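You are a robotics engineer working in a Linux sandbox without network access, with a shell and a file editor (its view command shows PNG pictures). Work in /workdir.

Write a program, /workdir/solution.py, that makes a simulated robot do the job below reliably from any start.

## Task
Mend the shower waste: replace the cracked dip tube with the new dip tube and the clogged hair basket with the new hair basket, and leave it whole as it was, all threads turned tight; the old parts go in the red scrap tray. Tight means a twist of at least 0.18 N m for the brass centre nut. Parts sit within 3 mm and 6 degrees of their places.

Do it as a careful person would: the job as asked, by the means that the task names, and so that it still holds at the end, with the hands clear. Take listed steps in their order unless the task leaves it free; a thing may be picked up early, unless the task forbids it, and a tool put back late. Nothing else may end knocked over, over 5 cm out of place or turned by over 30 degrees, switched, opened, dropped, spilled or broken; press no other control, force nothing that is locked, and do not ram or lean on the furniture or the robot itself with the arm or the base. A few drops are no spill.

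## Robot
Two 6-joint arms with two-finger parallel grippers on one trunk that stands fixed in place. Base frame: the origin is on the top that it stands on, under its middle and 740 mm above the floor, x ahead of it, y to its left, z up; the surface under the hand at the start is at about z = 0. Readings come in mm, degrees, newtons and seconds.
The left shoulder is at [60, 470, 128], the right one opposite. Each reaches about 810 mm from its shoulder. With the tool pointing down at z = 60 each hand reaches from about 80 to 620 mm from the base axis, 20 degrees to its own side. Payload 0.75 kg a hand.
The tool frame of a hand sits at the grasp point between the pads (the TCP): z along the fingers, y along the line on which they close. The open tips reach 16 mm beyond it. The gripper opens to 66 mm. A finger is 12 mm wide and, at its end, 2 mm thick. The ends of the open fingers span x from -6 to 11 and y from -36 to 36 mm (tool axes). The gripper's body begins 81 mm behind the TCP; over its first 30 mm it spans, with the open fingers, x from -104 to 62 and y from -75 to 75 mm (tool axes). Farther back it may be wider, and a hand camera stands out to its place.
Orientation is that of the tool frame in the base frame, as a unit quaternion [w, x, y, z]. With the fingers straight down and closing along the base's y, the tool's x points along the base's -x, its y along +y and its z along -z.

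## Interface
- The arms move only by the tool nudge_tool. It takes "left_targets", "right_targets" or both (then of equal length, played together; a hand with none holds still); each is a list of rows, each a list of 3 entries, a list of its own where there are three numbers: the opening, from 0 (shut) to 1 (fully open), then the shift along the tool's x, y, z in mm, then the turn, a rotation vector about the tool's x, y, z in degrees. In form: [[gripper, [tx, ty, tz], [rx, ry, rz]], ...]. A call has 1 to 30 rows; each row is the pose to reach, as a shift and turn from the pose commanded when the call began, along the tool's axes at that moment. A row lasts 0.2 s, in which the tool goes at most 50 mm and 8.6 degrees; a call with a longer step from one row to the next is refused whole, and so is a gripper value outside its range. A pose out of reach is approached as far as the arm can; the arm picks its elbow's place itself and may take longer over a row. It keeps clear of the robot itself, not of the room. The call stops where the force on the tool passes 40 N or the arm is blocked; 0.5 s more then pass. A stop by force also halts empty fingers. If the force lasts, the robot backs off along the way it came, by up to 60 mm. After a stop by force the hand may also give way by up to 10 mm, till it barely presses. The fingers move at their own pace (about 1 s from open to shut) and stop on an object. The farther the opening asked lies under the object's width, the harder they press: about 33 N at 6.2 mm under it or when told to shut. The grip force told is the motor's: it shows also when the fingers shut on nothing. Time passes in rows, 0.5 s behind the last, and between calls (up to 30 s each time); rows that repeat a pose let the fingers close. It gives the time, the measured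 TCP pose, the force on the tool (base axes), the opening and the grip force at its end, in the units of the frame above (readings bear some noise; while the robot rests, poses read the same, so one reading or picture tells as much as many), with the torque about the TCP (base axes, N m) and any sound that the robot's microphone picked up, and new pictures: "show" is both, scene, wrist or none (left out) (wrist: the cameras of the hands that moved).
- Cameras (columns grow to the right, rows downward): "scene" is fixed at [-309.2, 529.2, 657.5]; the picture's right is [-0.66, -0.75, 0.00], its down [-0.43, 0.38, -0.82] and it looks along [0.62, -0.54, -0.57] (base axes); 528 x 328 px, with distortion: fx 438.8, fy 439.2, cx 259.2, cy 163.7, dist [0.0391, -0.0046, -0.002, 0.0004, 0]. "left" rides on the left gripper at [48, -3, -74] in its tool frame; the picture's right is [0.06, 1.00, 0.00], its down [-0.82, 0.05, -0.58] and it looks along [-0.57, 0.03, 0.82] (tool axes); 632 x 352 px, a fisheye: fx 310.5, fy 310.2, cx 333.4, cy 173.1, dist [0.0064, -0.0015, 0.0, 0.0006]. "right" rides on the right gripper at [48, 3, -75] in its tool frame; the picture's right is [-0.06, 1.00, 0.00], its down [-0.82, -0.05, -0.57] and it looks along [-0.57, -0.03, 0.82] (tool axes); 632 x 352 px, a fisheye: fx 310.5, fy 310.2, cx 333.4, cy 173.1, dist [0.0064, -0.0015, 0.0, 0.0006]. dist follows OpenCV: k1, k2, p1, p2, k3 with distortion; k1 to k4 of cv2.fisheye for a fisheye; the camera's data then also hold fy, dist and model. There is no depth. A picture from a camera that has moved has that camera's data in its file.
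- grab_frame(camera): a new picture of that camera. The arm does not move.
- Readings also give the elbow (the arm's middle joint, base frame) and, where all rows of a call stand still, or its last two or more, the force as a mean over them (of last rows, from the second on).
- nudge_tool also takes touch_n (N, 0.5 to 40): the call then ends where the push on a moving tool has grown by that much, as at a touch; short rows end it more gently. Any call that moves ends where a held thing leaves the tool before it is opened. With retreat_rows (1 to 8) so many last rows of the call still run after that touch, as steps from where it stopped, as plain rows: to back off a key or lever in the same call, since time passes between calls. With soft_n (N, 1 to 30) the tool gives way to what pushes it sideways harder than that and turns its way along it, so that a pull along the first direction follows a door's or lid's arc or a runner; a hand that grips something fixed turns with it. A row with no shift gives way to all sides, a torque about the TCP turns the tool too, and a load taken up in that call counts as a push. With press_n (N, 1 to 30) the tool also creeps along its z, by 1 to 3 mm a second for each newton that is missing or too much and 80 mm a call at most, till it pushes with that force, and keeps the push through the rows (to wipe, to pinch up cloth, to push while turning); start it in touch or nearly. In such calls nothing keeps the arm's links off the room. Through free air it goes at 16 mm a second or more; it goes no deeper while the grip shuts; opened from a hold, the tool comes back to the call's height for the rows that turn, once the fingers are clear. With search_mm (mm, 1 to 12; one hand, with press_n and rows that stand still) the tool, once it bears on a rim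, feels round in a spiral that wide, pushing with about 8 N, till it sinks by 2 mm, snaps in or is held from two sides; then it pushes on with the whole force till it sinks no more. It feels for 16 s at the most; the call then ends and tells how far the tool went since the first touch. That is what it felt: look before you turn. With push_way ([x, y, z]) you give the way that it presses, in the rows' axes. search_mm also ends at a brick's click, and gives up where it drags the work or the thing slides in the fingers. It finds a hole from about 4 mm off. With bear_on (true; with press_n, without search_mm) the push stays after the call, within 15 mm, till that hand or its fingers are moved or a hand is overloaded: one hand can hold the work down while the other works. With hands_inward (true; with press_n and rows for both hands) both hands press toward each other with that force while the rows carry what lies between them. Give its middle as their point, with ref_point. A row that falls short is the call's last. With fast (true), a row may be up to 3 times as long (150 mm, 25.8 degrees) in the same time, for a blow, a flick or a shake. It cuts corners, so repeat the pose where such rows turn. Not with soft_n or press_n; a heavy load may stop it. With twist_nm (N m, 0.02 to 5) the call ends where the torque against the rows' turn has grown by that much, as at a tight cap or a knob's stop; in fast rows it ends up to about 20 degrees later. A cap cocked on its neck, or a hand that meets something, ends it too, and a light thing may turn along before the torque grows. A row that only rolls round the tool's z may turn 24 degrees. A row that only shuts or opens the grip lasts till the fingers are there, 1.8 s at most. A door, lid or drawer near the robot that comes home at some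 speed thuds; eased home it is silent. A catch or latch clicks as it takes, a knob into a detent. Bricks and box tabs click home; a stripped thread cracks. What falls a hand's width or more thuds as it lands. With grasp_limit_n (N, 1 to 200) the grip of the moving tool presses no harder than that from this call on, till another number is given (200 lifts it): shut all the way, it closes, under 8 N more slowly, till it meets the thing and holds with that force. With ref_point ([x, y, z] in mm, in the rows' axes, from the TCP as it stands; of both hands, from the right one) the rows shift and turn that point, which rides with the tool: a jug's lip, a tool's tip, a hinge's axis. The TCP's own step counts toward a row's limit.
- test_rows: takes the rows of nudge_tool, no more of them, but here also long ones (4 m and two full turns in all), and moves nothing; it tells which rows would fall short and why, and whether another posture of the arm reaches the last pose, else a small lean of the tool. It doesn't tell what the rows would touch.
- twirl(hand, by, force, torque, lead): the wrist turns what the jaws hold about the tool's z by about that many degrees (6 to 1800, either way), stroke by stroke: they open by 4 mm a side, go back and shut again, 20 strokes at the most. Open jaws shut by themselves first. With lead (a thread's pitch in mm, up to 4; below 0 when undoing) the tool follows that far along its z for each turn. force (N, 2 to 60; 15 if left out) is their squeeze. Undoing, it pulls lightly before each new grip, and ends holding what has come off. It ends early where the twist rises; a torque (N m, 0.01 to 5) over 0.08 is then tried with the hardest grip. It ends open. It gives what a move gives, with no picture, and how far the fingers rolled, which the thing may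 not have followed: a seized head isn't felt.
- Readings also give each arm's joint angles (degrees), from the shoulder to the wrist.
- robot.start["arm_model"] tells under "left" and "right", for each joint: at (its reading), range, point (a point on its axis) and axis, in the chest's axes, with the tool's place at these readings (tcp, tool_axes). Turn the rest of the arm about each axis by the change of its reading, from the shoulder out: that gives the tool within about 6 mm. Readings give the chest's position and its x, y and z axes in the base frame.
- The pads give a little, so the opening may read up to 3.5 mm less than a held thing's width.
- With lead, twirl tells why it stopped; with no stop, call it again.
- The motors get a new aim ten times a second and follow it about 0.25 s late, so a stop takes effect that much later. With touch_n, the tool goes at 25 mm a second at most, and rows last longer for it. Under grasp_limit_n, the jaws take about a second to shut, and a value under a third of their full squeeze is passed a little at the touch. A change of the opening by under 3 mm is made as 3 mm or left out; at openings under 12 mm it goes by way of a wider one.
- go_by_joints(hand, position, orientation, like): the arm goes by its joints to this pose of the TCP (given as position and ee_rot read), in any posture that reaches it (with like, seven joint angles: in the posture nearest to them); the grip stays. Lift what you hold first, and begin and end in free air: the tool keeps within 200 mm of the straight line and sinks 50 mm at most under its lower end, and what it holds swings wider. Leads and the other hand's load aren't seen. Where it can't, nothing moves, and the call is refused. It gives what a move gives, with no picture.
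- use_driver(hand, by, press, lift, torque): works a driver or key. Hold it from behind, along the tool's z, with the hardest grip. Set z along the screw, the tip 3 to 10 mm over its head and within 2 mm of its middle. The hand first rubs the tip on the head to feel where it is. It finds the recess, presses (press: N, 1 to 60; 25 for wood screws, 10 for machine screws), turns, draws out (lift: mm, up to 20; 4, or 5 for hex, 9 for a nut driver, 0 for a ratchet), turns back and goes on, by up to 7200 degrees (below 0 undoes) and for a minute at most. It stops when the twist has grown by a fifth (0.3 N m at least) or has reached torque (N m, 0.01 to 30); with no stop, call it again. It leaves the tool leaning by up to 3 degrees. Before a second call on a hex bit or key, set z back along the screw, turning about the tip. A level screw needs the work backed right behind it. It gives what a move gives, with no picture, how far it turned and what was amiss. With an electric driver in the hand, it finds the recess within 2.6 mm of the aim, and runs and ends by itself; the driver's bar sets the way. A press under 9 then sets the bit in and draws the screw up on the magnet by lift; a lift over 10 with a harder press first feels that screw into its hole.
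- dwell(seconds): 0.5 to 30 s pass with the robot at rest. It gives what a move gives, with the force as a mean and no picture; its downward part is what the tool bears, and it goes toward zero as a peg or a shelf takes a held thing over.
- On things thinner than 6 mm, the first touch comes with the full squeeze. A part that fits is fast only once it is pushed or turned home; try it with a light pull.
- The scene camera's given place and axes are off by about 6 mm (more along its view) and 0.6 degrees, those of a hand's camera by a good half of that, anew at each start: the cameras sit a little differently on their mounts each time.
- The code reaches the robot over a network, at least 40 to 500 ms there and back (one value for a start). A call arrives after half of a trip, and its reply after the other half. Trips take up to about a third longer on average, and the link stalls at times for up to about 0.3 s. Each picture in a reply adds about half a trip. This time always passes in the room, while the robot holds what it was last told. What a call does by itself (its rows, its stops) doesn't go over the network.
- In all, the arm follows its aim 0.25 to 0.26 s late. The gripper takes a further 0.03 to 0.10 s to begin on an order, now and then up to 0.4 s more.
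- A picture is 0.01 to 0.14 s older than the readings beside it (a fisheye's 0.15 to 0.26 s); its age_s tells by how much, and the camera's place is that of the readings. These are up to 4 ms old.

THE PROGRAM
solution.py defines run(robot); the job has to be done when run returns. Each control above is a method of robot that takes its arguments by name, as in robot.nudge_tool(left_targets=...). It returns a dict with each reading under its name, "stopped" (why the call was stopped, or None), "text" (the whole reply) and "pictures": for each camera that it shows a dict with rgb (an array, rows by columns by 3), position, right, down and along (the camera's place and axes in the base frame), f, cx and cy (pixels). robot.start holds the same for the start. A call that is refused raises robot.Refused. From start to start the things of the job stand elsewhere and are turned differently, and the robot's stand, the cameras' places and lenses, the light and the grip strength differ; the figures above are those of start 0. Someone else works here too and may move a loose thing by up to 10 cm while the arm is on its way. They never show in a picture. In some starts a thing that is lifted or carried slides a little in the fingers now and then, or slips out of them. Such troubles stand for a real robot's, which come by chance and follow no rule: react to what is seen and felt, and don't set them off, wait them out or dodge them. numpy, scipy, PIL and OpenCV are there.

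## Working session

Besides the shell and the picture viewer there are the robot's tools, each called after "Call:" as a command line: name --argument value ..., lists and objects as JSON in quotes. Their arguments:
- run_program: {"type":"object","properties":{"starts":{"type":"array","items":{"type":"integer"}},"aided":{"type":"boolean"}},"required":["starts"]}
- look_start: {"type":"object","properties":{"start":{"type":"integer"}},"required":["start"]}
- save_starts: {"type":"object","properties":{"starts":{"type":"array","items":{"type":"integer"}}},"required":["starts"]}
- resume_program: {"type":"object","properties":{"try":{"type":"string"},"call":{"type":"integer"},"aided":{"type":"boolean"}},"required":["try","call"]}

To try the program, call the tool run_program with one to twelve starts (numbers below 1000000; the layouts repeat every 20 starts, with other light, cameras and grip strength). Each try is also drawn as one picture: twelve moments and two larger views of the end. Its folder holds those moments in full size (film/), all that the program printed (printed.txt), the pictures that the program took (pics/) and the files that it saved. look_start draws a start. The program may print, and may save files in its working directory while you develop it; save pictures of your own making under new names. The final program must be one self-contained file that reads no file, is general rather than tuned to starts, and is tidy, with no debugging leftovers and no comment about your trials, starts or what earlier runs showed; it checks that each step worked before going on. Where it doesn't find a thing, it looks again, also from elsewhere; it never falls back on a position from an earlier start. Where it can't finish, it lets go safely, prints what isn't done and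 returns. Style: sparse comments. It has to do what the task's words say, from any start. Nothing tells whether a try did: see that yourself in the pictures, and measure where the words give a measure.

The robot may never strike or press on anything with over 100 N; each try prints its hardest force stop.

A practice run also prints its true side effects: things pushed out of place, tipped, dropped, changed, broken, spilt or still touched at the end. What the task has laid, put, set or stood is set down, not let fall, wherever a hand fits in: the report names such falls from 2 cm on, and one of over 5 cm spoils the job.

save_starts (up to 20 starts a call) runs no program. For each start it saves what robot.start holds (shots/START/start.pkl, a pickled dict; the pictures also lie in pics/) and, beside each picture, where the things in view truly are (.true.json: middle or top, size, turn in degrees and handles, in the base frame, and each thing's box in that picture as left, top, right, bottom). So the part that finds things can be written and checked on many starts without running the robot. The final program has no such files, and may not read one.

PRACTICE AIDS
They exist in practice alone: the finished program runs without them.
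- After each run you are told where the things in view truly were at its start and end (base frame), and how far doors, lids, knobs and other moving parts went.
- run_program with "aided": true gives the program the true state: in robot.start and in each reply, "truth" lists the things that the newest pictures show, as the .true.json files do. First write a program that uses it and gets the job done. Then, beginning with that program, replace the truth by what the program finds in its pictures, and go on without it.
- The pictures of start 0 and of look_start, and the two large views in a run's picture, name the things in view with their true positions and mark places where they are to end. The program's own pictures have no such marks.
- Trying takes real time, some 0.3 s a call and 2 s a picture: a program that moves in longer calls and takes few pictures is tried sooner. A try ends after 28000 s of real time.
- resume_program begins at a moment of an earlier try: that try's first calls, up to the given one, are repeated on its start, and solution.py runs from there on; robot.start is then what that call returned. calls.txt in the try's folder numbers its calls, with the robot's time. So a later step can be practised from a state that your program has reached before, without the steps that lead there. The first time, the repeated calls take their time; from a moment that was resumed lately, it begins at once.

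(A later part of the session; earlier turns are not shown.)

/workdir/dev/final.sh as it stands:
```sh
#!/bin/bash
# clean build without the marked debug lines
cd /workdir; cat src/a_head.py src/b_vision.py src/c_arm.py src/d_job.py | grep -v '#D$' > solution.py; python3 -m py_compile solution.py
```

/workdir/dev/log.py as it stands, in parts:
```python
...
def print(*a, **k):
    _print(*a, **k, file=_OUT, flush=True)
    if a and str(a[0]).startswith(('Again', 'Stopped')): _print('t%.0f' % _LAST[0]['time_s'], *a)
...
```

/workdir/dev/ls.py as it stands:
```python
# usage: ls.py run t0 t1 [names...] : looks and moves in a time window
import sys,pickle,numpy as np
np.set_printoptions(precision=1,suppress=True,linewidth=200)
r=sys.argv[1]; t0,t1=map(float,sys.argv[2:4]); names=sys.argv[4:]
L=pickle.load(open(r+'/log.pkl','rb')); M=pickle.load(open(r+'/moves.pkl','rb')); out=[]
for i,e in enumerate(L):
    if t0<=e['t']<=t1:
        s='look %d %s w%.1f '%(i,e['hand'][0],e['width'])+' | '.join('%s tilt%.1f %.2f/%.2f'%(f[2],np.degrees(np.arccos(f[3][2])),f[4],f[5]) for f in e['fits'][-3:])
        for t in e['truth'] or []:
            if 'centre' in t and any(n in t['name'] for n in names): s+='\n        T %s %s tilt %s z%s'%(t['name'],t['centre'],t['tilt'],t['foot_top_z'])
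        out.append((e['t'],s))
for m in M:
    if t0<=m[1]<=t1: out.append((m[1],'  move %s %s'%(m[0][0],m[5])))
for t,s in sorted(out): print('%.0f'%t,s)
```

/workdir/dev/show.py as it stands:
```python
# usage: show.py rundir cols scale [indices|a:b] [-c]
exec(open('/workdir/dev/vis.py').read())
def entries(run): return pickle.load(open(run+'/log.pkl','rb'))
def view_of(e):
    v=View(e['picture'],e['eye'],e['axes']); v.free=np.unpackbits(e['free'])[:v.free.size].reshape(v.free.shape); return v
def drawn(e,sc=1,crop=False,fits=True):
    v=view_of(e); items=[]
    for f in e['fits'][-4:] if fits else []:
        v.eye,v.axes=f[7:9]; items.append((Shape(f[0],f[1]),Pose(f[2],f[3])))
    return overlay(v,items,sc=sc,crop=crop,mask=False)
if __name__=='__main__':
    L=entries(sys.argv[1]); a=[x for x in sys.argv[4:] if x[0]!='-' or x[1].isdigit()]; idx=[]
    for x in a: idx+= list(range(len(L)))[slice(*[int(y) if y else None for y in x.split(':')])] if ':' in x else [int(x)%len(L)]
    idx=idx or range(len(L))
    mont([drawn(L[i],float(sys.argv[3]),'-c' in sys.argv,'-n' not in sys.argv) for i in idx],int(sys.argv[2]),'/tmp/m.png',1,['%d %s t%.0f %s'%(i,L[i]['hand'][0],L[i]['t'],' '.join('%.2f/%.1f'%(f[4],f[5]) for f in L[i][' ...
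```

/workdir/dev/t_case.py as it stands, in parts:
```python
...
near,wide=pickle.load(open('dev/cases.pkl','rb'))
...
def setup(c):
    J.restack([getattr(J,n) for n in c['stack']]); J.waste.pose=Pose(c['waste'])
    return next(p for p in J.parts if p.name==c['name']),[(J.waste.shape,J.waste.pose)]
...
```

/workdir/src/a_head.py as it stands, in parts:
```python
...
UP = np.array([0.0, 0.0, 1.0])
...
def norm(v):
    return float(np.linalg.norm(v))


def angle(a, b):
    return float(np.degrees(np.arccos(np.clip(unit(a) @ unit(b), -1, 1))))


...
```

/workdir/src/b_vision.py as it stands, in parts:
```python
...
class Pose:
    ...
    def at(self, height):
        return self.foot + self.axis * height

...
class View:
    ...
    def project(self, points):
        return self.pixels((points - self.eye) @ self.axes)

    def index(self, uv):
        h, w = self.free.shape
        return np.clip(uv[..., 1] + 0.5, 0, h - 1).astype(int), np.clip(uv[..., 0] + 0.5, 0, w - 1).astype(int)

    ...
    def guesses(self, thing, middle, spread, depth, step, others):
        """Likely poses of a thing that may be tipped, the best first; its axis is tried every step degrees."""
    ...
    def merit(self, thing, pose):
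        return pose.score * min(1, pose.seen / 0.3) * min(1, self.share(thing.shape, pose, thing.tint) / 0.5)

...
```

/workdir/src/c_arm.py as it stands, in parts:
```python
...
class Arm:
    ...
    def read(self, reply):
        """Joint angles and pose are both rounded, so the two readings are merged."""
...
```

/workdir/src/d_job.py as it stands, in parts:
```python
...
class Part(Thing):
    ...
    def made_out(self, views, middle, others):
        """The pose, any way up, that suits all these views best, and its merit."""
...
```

```bash
cd /workdir && python3 dev/show.py runs/048_start60 2 1 52 53 54 55 -n && cp /tmp/m.png /tmp/a.png && python3 dev/show.py runs/048_start80 2 1 77 78 79 80 -n && python3 -c "
import cv2,numpy as np
cv2.imwrite('/tmp/m.png',np.vstack([cv2.imread('/tmp/a.png'),cv2.imread('/tmp/m.png')]))"; python3 dev/mkcases.py | tail -150
```

```text
112 042_9 new basket 77 [13. 10.  4.] r 305 z 22
113 042_9 new basket 0 [ 2. -2.  1.] r 306 z 15
114 042_9 new tube 2 [ 2. -2.  2.] r 246 z 29
115 045_45 new tube 0 [ 2.  2. -1.] r 266 z 30
116 046_60 cover 0 [ 8.  1. -3.] r 7 z 91
117 046_60 nut 68 [ -6. -16.  -3.] r 10 z 87
118 046_60 nut 0 [12.  1.  6.] r 190 z 7
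119 046_60 cracked tube 52 [-263.  317.   11.] r 577 z 33
120 046_60 cracked tube 52 [-268.  353.   62.] r 577 z 33
121 046_60 cracked tube 52 [126. 430.  35.] r 577 z 33
122 046_60 cracked tube 52 [144. 442.   2.] r 577 z 33
123 046_60 cracked tube 52 [209. 415.  25.] r 577 z 33
124 046_61 clogged basket 0 [ 4.  2. 31.] r 7 z 60
125 046_61 cracked tube 0 [ 7.  3. -1.] r 8 z 42
126 046_61 new basket 0 [ 5.  5. -1.] r 290 z 19
127 046_61 nut 0 [ 5. -2.  3.] r 7 z 91
128 046_62 nut 0 [-0. -3. -2.] r 84 z 7
129 046_62 nut 0 [ 2. -4. -1.] r 200 z 7
130 046_62 cracked tube 180 [ 1. -3. -5.] r 467 z 24
131 046_62 cracked tube 180 [ 1. -1. -4.] r 215 z 28
132 046_63 new tube 156 [ 1. -0.  1.] r 168 z 37
133 046_63 new tube 52 [-5. -1.  7.] r 181 z 33
134 046_63 new basket 0 [ 0. -0. -2.] r 1 z 60
135 046_63 cover 0 [ 1. -1. -2.] r 355 z 23
136 046_64 nut 0 [-6. -0. -2.] r 112 z 7
137 046_64 new basket 3 [-6.  3. -2.] r 289 z 20
138 046_64 cover 180 [-7.  5.  4.] r 157 z 23
139 046_64 cover 180 [ 151. -250.    4.] r 157 z 23
140 046_65 cracked tube 0 [  4. -11.  10.] r 3 z 42
141 046_65 new tube 1 [ 2.  3. -0.] r 210 z 29
142 046_65 nut 0 [ 7. -2. -1.] r 338 z 7
143 046_65 cover 177 [ 34. 143.  61.] r 161 z 38
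144 046_66 cracked tube 0 [ -6.   4. -11.] r 9 z 42
145 046_66 new tube 0 [-7.  2. -2.] r 240 z 30
146 046_66 new basket 0 [-6.  3.  0.] r 222 z 21
147 046_66 cover 1 [-6.  1. -2.] r 22 z 97
148 046_68 nut 0 [-2. -2.  4.] r 158 z 7
149 046_68 new tube 0 [ 1. -1. -6.] r 1 z 42
150 046_69 nut 0 [84. 61. 91.] r 156 z 7
151 046_69 nut 0 [ 2. -1.  1.] r 156 z 7
152 046_69 cracked tube 0 [-5. -2.  3.] r 286 z 28
153 046_69 new tube 180 [-43.  63.  29.] r 237 z 24
154 046_69 new tube 180 [-1.  1. -4.] r 237 z 24
155 046_69 new tube 52 [ 0.  1. 15.] r 312 z 33
156 046_69 new tube 52 [-175.    7.    9.] r 312 z 33
157 046_69 new tube 52 [116. 106.  63.] r 312 z 33
158 046_69 new tube 52 [133.  91.  27.] r 312 z 33
159 046_69 new tube 52 [ 11. -11.  13.] r 312 z 33
160 046_69 new basket 0 [-2. -4. -4.] r 4 z 60
161 046_69 cover 0 [-2. -2. -1.] r 303 z 23
162 046_72 cover 0 [ 0.  2. -4.] r 254 z 23
163 046_72 clogged basket 0 [ 1. -1. -4.] r 288 z 19
164 046_72 new tube 2 [-1.  2.  3.] r 278 z 29
165 046_72 nut 0 [0. 3. 2.] r 362 z 7
166 046_72 cover 0 [-1.  3. -2.] r 259 z 23
167 046_75 cover 0 [-3.  6. -1.] r 304 z 23
168 046_75 cracked tube 180 [ -9.  -3. -12.] r 254 z 28
169 046_75 cracked tube 180 [-8. -1. -1.] r 183 z 28
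170 046_75 new tube 52 [  78. -117.   26.] r 146 z 33
171 046_75 new tube 52 [-12.  51.  -7.] r 146 z 33
172 046_75 new tube 52 [275. -60.  -5.] r 146 z 33
173 046_75 new tube 52 [-9. -3. -1.] r 146 z 33
174 046_75 nut 0 [-103.  157.  343.] r 7 z 91
175 046_78 nut 0 [-7. 30.  5.] r 1 z 91
176 046_78 clogged basket 0 [ 0.  1. -3.] r 1 z 60
177 046_78 cracked tube 51 [-22.  14.  26.] r 273 z 37
178 046_78 new basket 0 [ 1. -2. -2.] r 1 z 60
179 046_78 cover 0 [5. 3. 2.] r 243 z 23
180 048_60 cover 0 [11. -3.  1.] r 247 z 23
181 048_60 cracked tube 52 [ 13.   6. -13.] r 216 z 37
182 048_60 cracked tube 52 [-128.    5.   50.] r 216 z 37
183 048_60 cracked tube 52 [116. -26.  33.] r 216 z 37
184 048_60 cracked tube 52 [-250.   27.   41.] r 216 z 37
185 048_60 cracked tube 52 [  32. -120.   47.] r 216 z 37
186 048_60 cracked tube 52 [-271. -207.  208.] r 216 z 37
187 048_64 clogged basket 0 [-2.  1. -0.] r 268 z 19
188 048_64 cover 0 [-4. -2. -2.] r 299 z 23
189 048_64 cover 0 [-3. -2. -2.] r 306 z 23
190 048_64 cover 0 [-2. -2. -2.] r 309 z 23
191 048_64 cover 0 [-3. -3.  0.] r 315 z 23
192 048_65 nut 90 [ 6. 13. -1.] r 344 z 14
193 048_65 nut 0 [13.  5.  3.] r 343 z 7
194 048_65 clogged basket 0 [6. 1. 0.] r 287 z 19
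195 048_65 cracked tube 0 [2. 1. 5.] r 4 z 42
196 048_65 new basket 0 [ 2.  1. -3.] r 218 z 21
197 048_65 cover 26 [ 135. -103.  -16.] r 145 z 41
198 048_65 cover 26 [ 4. 10.  0.] r 145 z 41
199 048_65 cover 26 [-106.   45.  294.] r 145 z 41
200 048_75 cover 0 [-4.  4. -6.] r 315 z 23
201 048_75 clogged basket 0 [-9.  3. 18.] r 8 z 60
202 048_75 new basket 0 [-4.  3. -1.] r 296 z 19
203 048_80 nut 0 [ 8.  3. -7.] r 157 z 7
204 048_80 clogged basket 0 [ 9. -6. 38.] r 7 z 60
205 048_80 new tube 161 [ 100. -125.   27.] r 163 z 31
206 048_80 new tube 161 [ 3.  6. -5.] r 163 z 31
207 048_80 new tube 51 [ -0. -30.   3.] r 340 z 33
208 048_80 new tube 51 [110. -49.  20.] r 340 z 33
209 048_80 new tube 51 [71. 17. 68.] r 340 z 33
210 048_80 new tube 51 [129. -32.   6.] r 340 z 33
211 048_80 new tube 51 [238. 120.  25.] r 340 z 33
212 048_80 new tube 51 [167. 114.   7.] r 340 z 33
213 048_80 new tube 51 [-220.  228.   75.] r 340 z 33
214 048_80 new tube 51 [-168.  217.   41.] r 340 z 33
215 048_80 new tube 51 [-35. 132.  60.] r 340 z 33
216 048_80 new tube 51 [111. -67.  58.] r 340 z 33
217 048_80 new tube 51 [ -53. -205.   46.] r 340 z 33
218 048_80 new tube 51 [ -56. -221.   37.] r 340 z 33
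219 048_80 new tube 51 [249.  68.  65.] r 340 z 33
220 048_81 nut 0 [7. 1. 2.] r 111 z 7
221 048_81 new basket 0 [ 6.  3. -4.] r 287 z 19
222 048_83 cover 0 [ 2. -2. -6.] r 247 z 23
223 048_83 cover 0 [ 2.  1. -1.] r 247 z 23
224 048_83 clogged basket 0 [ 2.  2. -4.] r 1 z 60
225 048_83 cracked tube 0 [ 2.  1. -1.] r 2 z 42
226 048_83 new tube 2 [-1.  1.  1.] r 289 z 29
227 048_83 new basket 0 [-1.  1.  3.] r 228 z 21
228 048_83 nut 90 [ 4. -4. -4.] r 35 z 67
229 048_83 nut 90 [ 2. 10. 21.] r 34 z 68
230 048_87 cracked tube 0 [4. 3. 2.] r 352 z 52
231 048_87 new tube 56 [-72.  13.  12.] r 201 z 40
232 048_87 new tube 56 [181. -93. -20.] r 201 z 40
233 048_87 new tube 56 [-65.  38.  51.] r 201 z 40
234 048_87 new tube 56 [-73.  17. -19.] r 201 z 40
235 048_87 new tube 56 [165. -46.  49.] r 201 z 40
236 048_87 new tube 56 [ 5.  6. -5.] r 201 z 40
237 048_87 new basket 0 [-1.  4.  1.] r 277 z 19
238 048_87 nut 0 [5. 1. 6.] r 187 z 7
239 048_87 cover 0 [ 4.  4. -1.] r 6 z 91
240 048_90 cover 0 [-10.  -1.  -2.] r 199 z 23
241 048_90 nut 0 [-11.   2.  -2.] r 120 z 7
242 048_90 clogged basket 0 [-7.  2.  1.] r 331 z 19
243 048_90 new tube 0 [-10.  -2.  -5.] r 302 z 30
244 048_90 new basket 0 [-12.  -1.  -2.] r 300 z 19
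245 048_93 cover 0 [-3. -1.  2.] r 4 z 91
246 048_93 nut 105 [ 20. -51. -70.] r 233 z 78
247 048_93 nut 90 [-15.  27.  93.] r 230 z 14
248 048_93 nut 0 [ 0. -0.  0.] r 237 z 7
249 048_93 new tube 163 [  93. -143.   26.] r 175 z 39
250 048_93 new tube 163 [ -2.  -8. -21.] r 175 z 39
251 048_93 new tube 163 [150.  -6. 229.] r 175 z 39
252 048_93 new tube 52 [-0. -5.  9.] r 455 z 33
253 048_93 new basket 0 [-2. -0.  2.] r 236 z 21
254 048_96 cover 4 [ 7. -2. -1.] r 269 z 26
255 048_96 clogged basket 4 [ 5. -3. -1.] r 362 z 20
256 048_96 cracked tube 0 [ 4. -4.  0.] r 209 z 28
257 048_99 cover 0 [-4.  4.  1.] r 245 z 23
258 048_99 nut 90 [-8. -1.  9.] r 39 z 68
259 048_99 nut 0 [-12.  27. 100.] r 150 z 7
260 048_99 cracked tube 0 [-5.  1. -4.] r 3 z 42
261 048_99 new tube 0 [-5.  2. -4.] r 164 z 38
```

View /tmp/m.png

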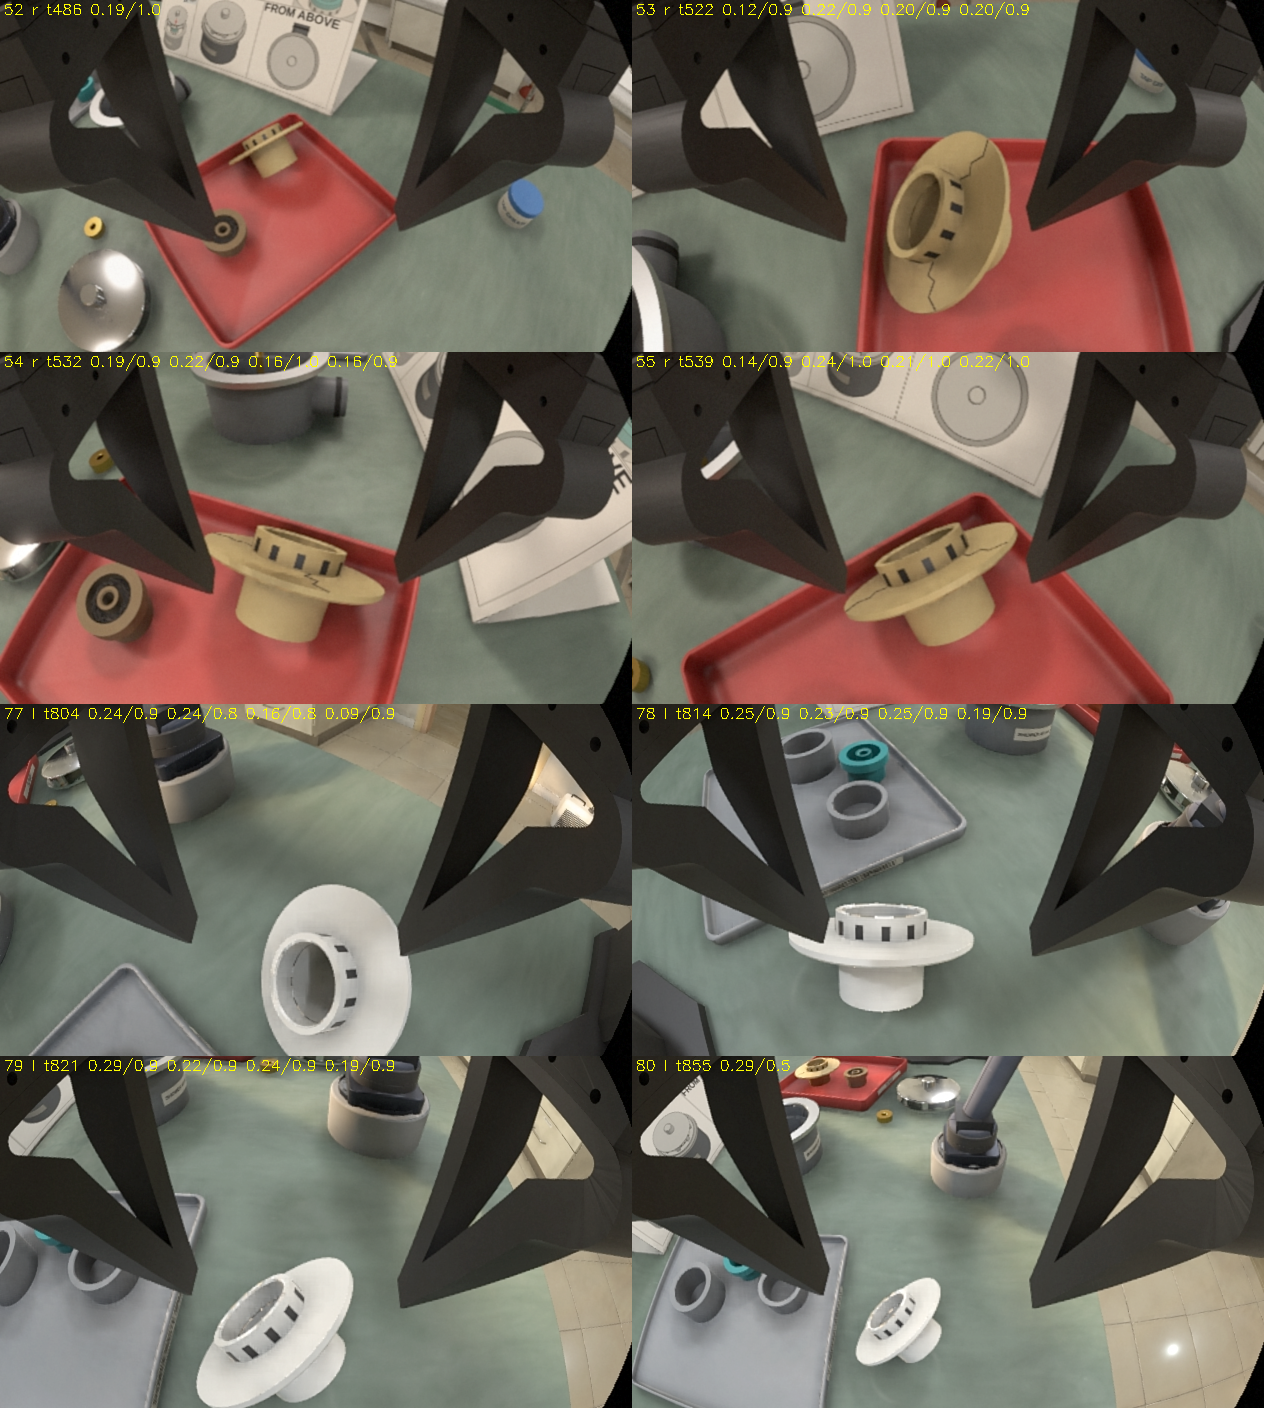

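```bash
cd /workdir && grep -A70 'close_cover' runs/048_start64/dev.txt | cut -c1-190 | head -100; python3 dev/ls.py runs/048_start64 820 945 cover | cut -c1-160 | head -120
```

```text
423 t809 close_cover 
425 t811 pick_up right cover
grip cost -18.0 way 0 slope 0 lean 0 tool 0 room 43.8
428 t818 take right cover
  ! 436 830.6 right stopped in row 4 (right hand): the held thing left the tool; the commanded pose is now the measured one
437 t832 locate right cover
440 t835 search right cover
443 t842 examine right cover
examined 0.64 (array([  67.4, -198.1,   22.8]), 1)
     T chrome waste cover [71.0, -197.0, 23.0] yaw -72.0 tilt 0 [0.0, 45.0]
Again: the cover got away.
[s8.pkl call 454]
454 t867 close_cover 
457 t880 pick_up right cover
grip cost -18.0 way 0 slope 0 lean 0 tool 0 room 43.3
461 t888 take right cover
469 t900 insert right cover
  ! 470 902.4 right stopped in row 5 (right hand): the held thing left the tool; the commanded pose is now the measured one
471 t903 locate right cover
474 t907 search right cover
476 t913 examine right cover
examined 0.63 (array([  67.6, -213.6,   22.3]), 1)
     T chrome waste cover [71.0, -212.0, 23.0] yaw -73.0 tilt 0 [0.0, 45.0]
Again: the cover got away.
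[s8.pkl call 487]
487 t937 close_cover 
490 t950 pick_up right cover
grip cost -18.0 way 0 slope 0 lean 0 tool 0 room 45.7
494 t958 take right cover
502 t971 insert right cover
  ! 503 972.7 right stopped in row 5 (right hand): the held thing left the tool; the commanded pose is now the measured one
504 t974 locate right cover
507 t977 search right cover
509 t983 examine right cover
examined 0.62 (array([  69.7, -221.8,   22.7]), 1)
     T chrome waste cover [72.0, -220.0, 23.0] yaw -71.0 tilt 0 [0.0, 45.0]
Again: the cover got away.
[s8.pkl call 520]
520 t1007 close_cover 
523 t1021 pick_up right cover
grip cost -18.0 way 0 slope 0 lean 0 tool 0 room 43.8
527 t1029 take right cover
535 t1042 insert right cover
  ! 536 1043.8 right stopped in row 5 (right hand): the held thing left the tool; the commanded pose is now the measured one
537 t1045 locate right cover
540 t1048 search right cover
542 t1054 examine right cover
examined 0.62 (array([  69.5, -231.5,   22.9]), 1)
     T chrome waste cover [72.0, -230.0, 23.0] yaw -74.0 tilt 0 [0.0, 45.0]
Again: the cover got away.
[s8.pkl call 553]
553 t1078 close_cover 
556 t1092 pick_up right cover
grip cost -18.0 way 0 slope 0 lean 0 tool 0 room 44.3
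560 t1100 take right cover
568 t1112 insert right cover
sight (array([-0.1,  0.4,  0.1]), 0.68, 0.29)
  SLIP cover [ 274.8 -145.2  114.1]
573 t1121 locate right cover
576 t1124 search right cover
578 t1130 examine right cover
examined 0.31 (array([185.4,   0.1,  35. ]), 26)
590 t1163 examine right cover
examined 0.2 (array([ 565.9, -149.3,   44.4]), 27)
602 t1190 examine right cover
examined 0.47 (array([ 321.9, -261.6,    9. ]), 0)
614 t1220 examine right cover
examined 0.2 (array([ 557.8, -140.9,   55.4]), 31)
635 t1280 examine right cover
examined 0.27 (array([ 575.5, -149.3,   72.2]), 29)
641 t1300 examine right cover
examined 0.32 (array([532.6,   3.3,  32.9]), 28)
Stopped, as the cover was not found. Not done: put on the cover.
653 t1340 leave 
820   move r [  69.  -202.1   73. ]
821   move r [  69.3 -203.1   71.8]
824   move r [  69.4 -203.    50. ]
825   move r [  69.6 -203.    49. ]
826 look 87 r w42.9 [  69.  -202.6   -0.5] tilt0.1 0.62/0.63
        T chrome waste cover [72.0, -201.0, 23.0] tilt 0 z[0.0, 45.0]
829   move r [  69.5 -203.1   67.9]
831   move r [  69.2 -203.1   97.5]
833   move r [  69.2 -203.1   97.3]
835   move r [  68.6 -203.8  130.7]
837   move r [  68.4 -204.4  139. ]
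841   move r [  66.9 -263.   230.7]
842 look 88 r w66.1 [318.5 -75.   80.3] tilt0.1 0.00/0.00 | [  66.4 -198.7   -0.9] tilt1.6 0.64/1.00
        T chrome waste cover [71.0, -197.0, 23.0] tilt 0 z[0.0, 45.0]
846   move r [  43.5 -214.1  139.3]
848   move r [  43.7 -214.6  107.2]
849 look 89 r w66.1 [  67.6 -198.4    0.2] tilt1.0 0.66/0.93 | [  67.6 -198.4    0.2] tilt1.0 0.66/0.93 | [  62.6 -201.8    9. ] tilt24.9 0.20/0.89
        T chrome waste cover [71.0, -197.0, 23.0] tilt 0 z[0.0, 45.0]
850   move r [  43.6 -214.4  139. ]
857   move r [  89.1 -215.9  141.4]
858   move r [  90.1 -216.1  106.8]
859 look 90 r w66.1 [  67.3 -198.7   -0.3] tilt0.3 0.62/0.93 | [  67.2 -198.7   -0.4] tilt0.2 0.63/0.93 | [  61.9 -201.6   12.9] tilt27.8 0.23/0.92
        T chrome waste cover [71.0, -197.0, 23.0] tilt 0 z[0.0, 45.0]
861   move r [  90.  -215.9  138.9]
864   move r [  67.1 -227.1  140.7]
866   move r [  66.4 -227.   106.1]
867 look 91 r w66.1 [  67.6 -198.5   -0.3] tilt0.5 0.64/0.91 | [  67.6 -198.5   -0.3] tilt0.5 0.64/0.91 | [  58.2 -204.5   15.7] tilt29.3 0.23/0.88
        T chrome waste cover [71.0, -197.0, 23.0] tilt 0 z[0.0, 45.0]
874   move r [  66.  -227.8  139.3]
879   move r [319.6 -58.8 128.6]
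880 look 92 r w66.1 [335.8 -58.4  -0.6] tilt0.1 0.88/0.58
        T chrome waste cover [71.0, -197.0, 23.0] tilt 0 z[0.0, 45.0]
881   move r [319.6 -59.  139.5]
885   move r [  52.7 -198.1  141.3]
887   move r [  53.7 -200.    92. ]
888 look 93 r w66.1 [  68.5 -198.7   -0.9] tilt0.1 0.70/0.71 | [ 141.5 -259.    -0. ] tilt0.0 0.17/0.58
        T chrome waste cover [71.0, -197.0, 23.0] tilt 0 z[0.0, 45.0]
890   move r [  68.5 -197.9   72.2]
892   move r [  69.2 -199.    72.4]
894   move r [  69.6 -198.6   49.9]
895   move r [  69.3 -198.7   49.6]
896 look 94 r w42.9 [  67.8 -198.4   -0.3] tilt0.1 0.63/0.63
        T chrome waste cover [71.0, -197.0, 23.0] tilt 0 z[0.0, 45.0]
899   move r [  68.9 -200.1   67.4]
900   move r [  69.  -200.4   97. ]
902   move r [  69.5 -200.3  154.6]
904   move r [  69.5 -200.2  154.7]
907   move r [  69.3 -200.2  187.7]
912   move r [  66.6 -260.7  231.1]
913 look 95 r w66.1 [318.5 -75.   80.3] tilt0.1 0.00/0.00 | [  66.6 -214.7    0.1] tilt2.5 0.66/1.00
        T chrome waste cover [71.0, -212.0, 23.0] tilt 0 z[0.0, 45.0]
917   move r [  43.5 -230.2  140. ]
919   move r [  44.2 -230.2  107.2]
920 look 96 r w66.1 [  67.8 -213.7   -0.1] tilt1.2 0.64/0.95 | [  67.8 -213.7   -0.1] tilt1.1 0.64/0.95 | [  58.8 -215.1   15.1] tilt24.5 0.18/0.88
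        T chrome waste cover [71.0, -212.0, 23.0] tilt 0 z[0.0, 45.0]
921   move r [  44.2 -231.3  138.9]
927   move r [  89.8 -230.3  139.7]
929   move r [  91.1 -230.9  107.4]
930 look 97 r w66.1 [  67.3 -213.8   -0.4] tilt0.6 0.60/0.95 | [  67.3 -213.8   -0.4] tilt0.5 0.60/0.95 | [  61.1 -214.7   22.1] tilt24.7 0.27/0.88
        T chrome waste cover [71.0, -212.0, 23.0] tilt 0 z[0.0, 45.0]
931   move r [  91.4 -230.9  138.4]
935   move r [  67.3 -242.6  140.7]
936   move r [  67.2 -242.1  107.2]
937 look 98 r w66.1 [  67.4 -213.8   -0.4] tilt0.7 0.65/0.94 | [  67.4 -213.8   -0.4] tilt0.7 0.65/0.94 | [  58.5 -216.6   23. ] tilt27.5 0.21/0.88
        T chrome waste cover [71.0, -212.0, 23.0] tilt 0 z[0.0, 45.0]
944   move r [  66.6 -242.6  139.2]
```

```bash
cd /workdir && grep -A70 'SLIP nut' runs/048_start83/dev.txt | cut -c1-190 | head -100; nproc
```

```text
  SLIP nut [324.2  57.  107.3]
447 t944 locate left nut
450 t947 search left nut
452 t951 examine left nut
examined 0.72 (array([302.8,  74.4,  66.6]), 90)
     T brass centre nut [302.0, 75.0, 67.0] yaw -154.0 tilt 90 [51.0, 84.0]
Again: the nut got away.
[s7.pkl call 458]
458 t972 do_up_nut 
458 t972 pick_up left nut
grip cost 36.6 way 120 slope -85 lean 55 tool 16 room -1.0
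461 t983 take left nut
  ! 467 997.3 left stopped in row 4 (left hand): the force on the tool changed by as much as was asked; the commanded pose now lies on the row's line, as far along as the tool got
  ! 468 998.8 left stopped in row 3 (left hand): the force on the tool changed by as much as was asked; the commanded pose now lies on the row's line, as far along as the tool got
  ! 469 1000.4 left stopped in row 3 (left hand): the force on the tool changed by as much as was asked; the commanded pose now lies on the row's line, as far along as the tool got
Again: the nut could not be gripped.
[s7.pkl call 472]
472 t1004 do_up_nut 
472 t1004 pick_up left nut
grip cost 54.7 way 0 slope 65 lean -25 tool 50 room -3.3
477 t1015 take left nut
  ! 482 1025.4 left stopped in row 6 (left hand): the force on the tool changed by as much as was asked; the commanded pose now lies on the row's line, as far along as the tool got
  ! 483 1027.1 left stopped in row 4 (left hand): the force on the tool changed by as much as was asked; the commanded pose now lies on the row's line, as far along as the tool got
  ! 484 1028.7 left stopped in row 3 (left hand): the force on the tool changed by as much as was asked; the commanded pose now lies on the row's line, as far along as the tool got
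Again: the nut could not be gripped.
[s7.pkl call 487]
487 t1032 do_up_nut 
487 t1032 pick_up left nut
  ! 488 1033.2 left left hand out of reach, approached as far as the arm can: row 3 (row 3: joint 5 at its end (1 is at the shoulder); short by 6.0 mm and 0.0 degrees)
grip cost 58.0 way -45 slope 65 lean -25 tool 25 room -3.9
491 t1039 take left nut
  ! 496 1050.1 left stopped in row 8 (left hand): the force on the tool changed by as much as was asked; the commanded pose now lies on the row's line, as far along as the tool got
  ! 497 1051.8 left stopped in row 4 (left hand): the force on the tool changed by as much as was asked; the commanded pose now lies on the row's line, as far along as the tool got
  ! 498 1053.3 left stopped in row 4 (left hand): the force on the tool changed by as much as was asked; the commanded pose now lies on the row's line, as far along as the tool got
Again: the nut could not be gripped.
[s7.pkl call 501]
501 t1057 do_up_nut 
501 t1057 pick_up left nut
501 t1057 search left nut
  ! 502 1057.6 left left hand out of reach, approached as far as the arm can: row 2 (row 2: joint 5 at its end (1 is at the shoulder); short by 9.0 mm and 0.0 degrees)
504 t1061 examine left nut
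examined 0.75 (array([308.7,  79.3,  66.1]), 90)
     T brass centre nut [308.0, 80.0, 68.0] yaw -150.0 tilt 90 [50.0, 85.0]
grip cost 61.9 way 274 slope 70 lean -30 tool 48 room -3.9
513 t1095 take left nut
  ! 518 1105.9 left stopped in row 7 (left hand): the force on the tool changed by as much as was asked; the commanded pose now lies on the row's line, as far along as the tool got
  ! 519 1107.5 left stopped in row 3 (left hand): the force on the tool changed by as much as was asked; the commanded pose now lies on the row's line, as far along as the tool got
  ! 520 1109.0 left stopped in row 3 (left hand): the force on the tool changed by as much as was asked; the commanded pose now lies on the row's line, as far along as the tool got
Again: the nut could not be gripped.
[s7.pkl call 523]
523 t1112 do_up_nut 
523 t1112 pick_up left nut
  ! 524 1113.5 left left hand out of reach, approached as far as the arm can: row 3 (row 3: joint 5 at its end (1 is at the shoulder); short by 8.0 mm and 0.0 degrees)
grip cost 68.5 way -41 slope 65 lean -25 tool 25 room -4.0
527 t1120 take left nut
  ! 532 1130.3 left stopped in row 7 (left hand): the force on the tool changed by as much as was asked; the commanded pose now lies on the row's line, as far along as the tool got
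  ! 533 1131.9 left stopped in row 4 (left hand): the force on the tool changed by as much as was asked; the commanded pose now lies on the row's line, as far along as the tool got
  ! 534 1133.2 left stopped in row 2 (left hand): the force on the tool changed by as much as was asked; the commanded pose now lies on the row's line, as far along as the tool got
Again: the nut could not be gripped.
[s7.pkl call 537]
537 t1136 do_up_nut 
537 t1136 pick_up left nut
  ! 538 1137.7 left left hand out of reach, approached as far as the arm can: row 3 (row 3: joint 5 at its end (1 is at the shoulder); short by 6.0 mm and 0.0 degrees)
grip cost 70.1 way -41 slope 105 lean -65 tool 15 room -3.9
541 t1143 take left nut
  ! 546 1152.6 left stopped in row 5 (left hand): the force on the tool changed by as much as was asked; the commanded pose now lies on the row's line, as far along as the tool got
  ! 547 1154.2 left stopped in row 3 (left hand): the force on the tool changed by as much as was asked; the commanded pose now lies on the row's line, as far along as the tool got
  ! 548 1155.6 left stopped in row 3 (left hand): the force on the tool changed by as much as was asked; the commanded pose now lies on the row's line, as far along as the tool got
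Again: the nut could not be gripped.
[s7.pkl call 551]
551 t1159 do_up_nut 
2
```

```bash
cd /workdir && for f in runs/03[5-9]_*/dev.txt runs/04*/dev.txt; do awk -v f=$f '/ take | undo_nut| lift/{last=$0} /SLIP/{print f, "   forced:", $2,$3} /left the tool/{print f, "REAL", $3, "after", last}' $f; done | grep -B1 -A1 REAL | cut -c1-150; grep -c . runs/048_start64/calls.txt; sed -n 430,440p runs/048_start64/calls.txt; ls runs/048_start64
```

```text
runs/038_start12/dev.txt REAL 497.1 after 265 t484 take left nut
runs/038_start14/dev.txt REAL 287.7 after 79 t162 undo_nut 
runs/038_start15/dev.txt REAL 443.9 after 207 t424 take left new tube
runs/038_start18/dev.txt REAL 483.2 after 225 t455 take left new basket
runs/038_start18/dev.txt REAL 550.1 after 282 t537 take left nut
runs/039_start20/dev.txt    forced: cover [219.8
--
runs/039_start23/dev.txt    forced: nut [151.
runs/039_start23/dev.txt REAL 320.1 after 153 t308 take left nut
runs/039_start23/dev.txt REAL 347.1 after 172 t337 take left nut
runs/039_start23/dev.txt    forced: clogged basket
--
runs/039_start27/dev.txt    forced: new basket
runs/039_start27/dev.txt REAL 659.4 after 363 t635 take left new basket
runs/039_start29/dev.txt    forced: cover [
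--
runs/039_start30/dev.txt    forced: clogged basket
runs/039_start30/dev.txt REAL 415.1 after 220 t398 take right clogged basket
runs/039_start30/dev.txt    forced: cracked tube
--
runs/039_start30/dev.txt    forced: new basket
runs/040_start28/dev.txt REAL 430.6 after 196 t416 take left new tube
runs/041_start0/dev.txt    forced: cover [219.2
--
runs/041_start14/dev.txt    forced: new basket
runs/041_start14/dev.txt REAL 867.6 after 430 t857 take left nut
runs/041_start17/dev.txt    forced: cover [
--
runs/041_start7/dev.txt    forced: nut [
runs/041_start7/dev.txt REAL 422.2 after 186 t408 take right nut
runs/041_start9/dev.txt    forced: nut [238.5
runs/042_start2/dev.txt REAL 401.4 after 181 t391 take right nut
runs/045_start45/dev.txt REAL 423.0 after 197 t408 take left new tube
runs/046_start60/dev.txt    forced: cover [217.3
--
runs/046_start72/dev.txt    forced: nut [
runs/046_start72/dev.txt REAL 1199.4 after 534 t1183 take left cover
runs/046_start75/dev.txt    forced: cover [
--
runs/048_start64/dev.txt    forced: clogged basket
runs/048_start64/dev.txt REAL 830.6 after 428 t818 take right cover
runs/048_start64/dev.txt REAL 902.4 after 461 t888 take right cover
runs/048_start64/dev.txt REAL 972.7 after 494 t958 take right cover
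runs/048_start64/dev.txt REAL 1043.8 after 527 t1029 take right cover
runs/048_start64/dev.txt    forced: cover [
--
runs/048_start83/dev.txt    forced: cover [
runs/048_start83/dev.txt REAL 211.5 after 93 t201 take left cover
runs/048_start83/dev.txt    forced: clogged basket
654
430 821.4 s nudge_tool
431 823.7 s nudge_tool
432 825.0 s nudge_tool
433 825.9 s nudge_tool
434 827.4 s nudge_tool
435 828.6 s nudge_tool
436 830.6 s nudge_tool
437 831.5 s nudge_tool
438 832.6 s nudge_tool
439 833.7 s nudge_tool
440 835.2 s nudge_tool
calls.txt
dev.txt
film
film.png
log.pkl
moves.pkl
pics
printed.txt
s1.pkl
s2.pkl
s3.pkl
s4.pkl
s5.pkl
s6.pkl
s7.pkl
s8.pkl
solution.py
```

```bash
cd /workdir && python3 dev/ls.py runs/048_start64 130 200 cover | cut -c1-160 | head -60; python3 dev/show.py runs/048_start64 2 1 87 94 -n
```

```text
131   move r [332.3 -59.1 139.5]
133   move r [335.2 -57.8 139.5]
134   move r [333.7 -59.8 140. ]
136   move r [333.4 -60.5 117. ]
138   move r [333.8 -60.1 115.8]
139   move r [333.5 -59.1 118.9]
140   move r [333.5 -59.1 118.8]
141 look 24 r w42.9 [333.4 -59.3  67. ] tilt0.2 0.59/0.64
        T chrome waste cover [339.0, -62.0, 90.0] tilt 0 z[67.0, 112.0]
144   move l [301.3   6.   84.2]
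145   move r [334.5 -59.1 118. ]
146   move r [335.5 -58.2 128.3]
148   move r [334.4 -59.8 147.7]
150   move l [285.6  38.5 120.4]
153   move l [245.4 108.7 204.4]
157   move l [150.9 320.9 221.7]
159   move r [334.6 -59.7 156.8]
163   move r [  69.4 -200.7  161.1]
164   move r [  68.6 -201.4  113.8]
165 look 25 r w22.8 [  67.4 -201.5   62.4] tilt0.4 0.65/0.48
        T chrome waste cover [70.0, -200.0, 85.0] tilt 0 z[62.0, 108.0]
169   move r [  69.  -199.8   58.5]
170   move r [  69.  -201.5   51. ]
172   move r [  69.6 -201.8   51.4]
174   move r [  68.9 -202.    85.9]
176   move r [  69.3 -203.3  139.1]
180   move r [319.7 -63.7 131.3]
181 look 26 r w65.7 [333.  -59.1  -0.5] tilt0.1 0.87/0.61 | [333.2 -59.2  75.6] tilt0.3 0.75/1.00
        T chrome waste cover [72.0, -201.0, 23.0] tilt 0 z[0.0, 45.0]
182   move r [319.9 -63.9 138.5]
188   move r [333.9 -58.8 138. ]
190   move r [333.6 -59.1 114.8]
190 look 27 r w38.8 [333.  -59.8  -0.7] tilt0.1 0.84/0.44 | [332.8 -59.4  75.9] tilt0.4 0.73/1.00
        T chrome waste cover [72.0, -201.0, 23.0] tilt 0 z[0.0, 45.0]
192   move r [333.6 -59.9  96. ]
193   move r [333.5 -60.   95.6]
195 look 28 r w38.8 [333.3 -59.5  -0.6] tilt0.0 0.84/0.42 | [333.1 -59.1  76.2] tilt0.2 0.74/1.00
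        T chrome waste cover [72.0, -201.0, 23.0] tilt 0 z[0.0, 45.0]
198   move r [333.5 -60.   95.7]
```

```bash
cd /workdir && cat > solution.py <<'E'
def run(robot):
    def say(tag, d):
        print(tag, d['time_s'], d['right_position'], 'w', d['right_width'], 'grip', d['right_gripper_force'], 'F', d['right_force'], d['stopped'])
    say('start', robot.start)
    say('shut', robot.nudge_tool(right_targets=[[0.0, [0, 0, 0], [0, 0, 0]]], show='wrist'))
    for k in range(4):
        d = robot.nudge_tool(right_targets=[[0.0, [0, 0, -z], [0, 0, 0]] for z in (10, 18, 20)], show='wrist')
        say('lift', d)
    for k in range(4):
        say('down', robot.nudge_tool(right_targets=[[0.0, [0, 0, z], [0, 0, 0]] for z in (10, 18, 19)]))
E
```

```text
(no output)
```

Call:
resume_program --try "runs/048_start64" --call 433 --aided true

```text
start 64: the program ran to its end; ended at 839 s after 9 calls; force stops 0; side effects: none; picture: runs/049_start64/film.png
truly, at the start (base frame, mm): shower waste body middle [349.0, -59.0, 45.0], turned -76.0 degrees; new dip tube middle [347.0, 194.0, 30.0], turned -93.0 degrees; new hair basket middle [257.0, 219.0, 20.0], turned 9.0 degrees; chrome waste cover middle [339.0, -62.0, 90.0], turned -76.0 degrees; cracked dip tube middle [339.0, -62.0, 42.0], turned -76.0 degrees; red scrap tray top [275.0, -305.0, 4.0], turned -76.0 degrees; waste spares tray middle [303.0, 216.0, 19.0], turned -93.0 degrees; red scrap tray middle [275.0, -305.0, 14.0], turned -76.0 degrees; shower waste leaflet middle [579.0, -43.0, 133.0], turned -88.0 degrees
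truly, at the end (base frame, mm): shower waste body middle [352.0, -58.0, 45.0], turned -75.0 degrees; new dip tube middle [342.0, -60.0, 42.0], turned -112.0 degrees; new hair basket middle [342.0, -61.0, 60.0], turned -3.0 degrees; brass centre nut middle [342.0, -61.0, 82.0], turned -93.0 degrees; chrome waste cover middle [70.0, -235.0, 23.0], turned -72.0 degrees; cracked dip tube middle [324.0, -278.0, 28.0], turned -95.0 degrees; clogged hair basket middle [232.0, -306.0, 19.0], turned -92.0 degrees; red scrap tray top [275.0, -305.0, 4.0], turned -76.0 degrees; red scrap tray middle [275.0, -305.0, 14.0], turned -76.0 degrees; waste spares tray middle [303.0, 216.0, 19.0], turned -93.0 degrees; thread tape reel middle [462.0, 507.0, 23.0], turned -90.0 degrees; thread tape reel middle [460.0, 510.0, 8.0], turned -90.0 degrees
start 825.9 [69.9, -204.1, 49.6] w 42.9 grip 0.1 F [0.1, -4.5, -0.3] None
shut 827.2 [69.9, -203.8, 49.7] w 22.4 grip 33.4 F [-0.4, -3.3, 0.5] None
lift 828.6 [70.0, -205.4, 63.9] w 22.4 grip 32.8 F [-0.9, -0.5, -4.6] None
lift 830.8 [70.2, -205.0, 84.4] w 0.0 grip 25.6 F [-0.5, 1.6, 1.7] stopped in row 3 (right hand): the held thing left the tool; the commanded pose is now the measured one
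lift 832.1 [70.6, -207.3, 98.2] w 0.0 grip 25.7 F [-0.8, -0.2, -3.8] None
lift 833.5 [70.7, -206.7, 118.4] w 0.0 grip 25.8 F [-0.9, -0.3, -3.4] None
down 834.9 [71.2, -203.3, 108.7] w 0.0 grip 25.7 F [-0.1, 0.4, 2.0] None
down 836.2 [71.0, -203.3, 89.0] w 0.0 grip 25.8 F [1.2, 0.5, 1.7] None
down 837.5 [70.5, -203.5, 70.5] w 0.0 grip 26.3 F [-0.2, -0.3, 2.4] None
down 838.8 [69.5, -203.4, 51.6] w 0.0 grip 25.4 F [-0.2, -0.1, 2.3] None
```

```bash
cd /workdir && dev/final.sh; ls runs/049*/pics | tail
```

```text
485_right.json
485_right.png
486_right.json
486_right.png
487_right.json
487_right.png
488_right.json
488_right.png
489_right.json
489_right.png
```

```bash
cd /workdir; cmp solution.py old/final_047.py && echo clean; python3 - <<'E'
import glob,cv2,numpy as np
fs=sorted(glob.glob('runs/049_start64/pics/*_right.png'))[-5:-1]
t=[cv2.imread(f) for f in fs]; print(fs)
cv2.imwrite('/tmp/m.png',np.vstack([np.hstack(t[:2]),np.hstack(t[2:])]))
E
```

```text
clean
['runs/049_start64/pics/485_right.png', 'runs/049_start64/pics/486_right.png', 'runs/049_start64/pics/487_right.png', 'runs/049_start64/pics/488_right.png']
```

View /tmp/m.png

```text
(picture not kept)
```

```bash
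cd /workdir && cat > dev/t_tube.py <<'E'
# usage: t_tube.py near|wide half ["patch line"]
import sys
mode,half=sys.argv[1],int(sys.argv[2]); patch=sys.argv[3:]; sys.argv[1]='x'
exec(open('/workdir/dev/t_case.py').read())
for p in patch: exec(p)
good=0;n=0;T0=time.time()
if mode=='near':
    sel=[k for k,c in enumerate(near) if 'tube' in c['name'] and c['truth']['tilt']>5 and norm(c['middle']-c['truth']['centre'])<45]
    for k in sel[half::2]:
        c=near[k]; part,others=setup(c); t0=time.time()
        m,p=part.made_out([view_of(e) for e in c['views']],c['middle'],others)
        e=p.at(24)-c['truth']['centre'] if p else np.full(3,99); ok=bool(p) and abs(angle(p.axis,UP)-c['truth']['tilt'])<7 and norm(e)<15
        good+=ok and m>.5; n+=1
        print('%3d %-7s %-12s true %3d z %2d off %3.0f | %s %.2f %.0fs'%(k,c['src'],c['name'],c['truth']['tilt'],c['truth']['centre'][2],norm(c['middle']-c['truth']['centre']),'ok ' if ok else 'BAD',m,time.time()-t0),flush=True)
else:
    sel=[k for k,c in enumerate(wide) if 'tube' in c['name'] and 5<c['truth']['tilt']<175 and norm((c['truth']['centre']-c['point'])[:2])<190]
    for k in sel[half::2]:
        c=wide[k]; part,others=setup(c); t0=time.time(); v=view_of(c['view']); T=np.array(c['truth']['centre'],float)
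        G=wide_guesses(v,part,c,others) if 'wide_guesses' in globals() else v.guesses(part,c['point'],150,45,part.step*6//5,others)
        G.sort(key=lambda p:-v.merit(part,p))
        tags=['%.2f%s'%(v.merit(part,p),'*' if norm(p.at(24)-T)<28 else ' ') for p in G[:5]]
        good+=any(t[-1]=='*' and float(t[:4])>.35 for t in tags[:2]); n+=1
        print('%3d %-7s %-12s tilt %3d r %3.0f z %2.0f d %3.0f free %d | %s | %.0fs'%(k,c['src'],c['name'],c['truth']['tilt'],norm((T-c['waste'])[:2]),T[2],norm((T-c['point'])[:2]),v.free[v.index(v.project(T))],' '.join(tags),time.time()-t0),flush=True)
print(good,'of',n,'%.0fs'%(time.time()-T0))
E
export OMP_NUM_THREADS=1 OPENBLAS_NUM_THREADS=1
(python3 dev/t_tube.py near 0 > /tmp/n0.txt 2>&1; python3 dev/t_tube.py wide 0 > /tmp/w0.txt 2>&1) &
python3 dev/t_tube.py near 1 > /tmp/n1.txt 2>&1; python3 dev/t_tube.py wide 1 > /tmp/w1.txt 2>&1; wait; cat /tmp/n0.txt /tmp/n1.txt /tmp/w0.txt /tmp/w1.txt
```

```text
Still running in the background as job /tmp/bash_jobs.1000/bcffa6100bcb (pid 13967).
```

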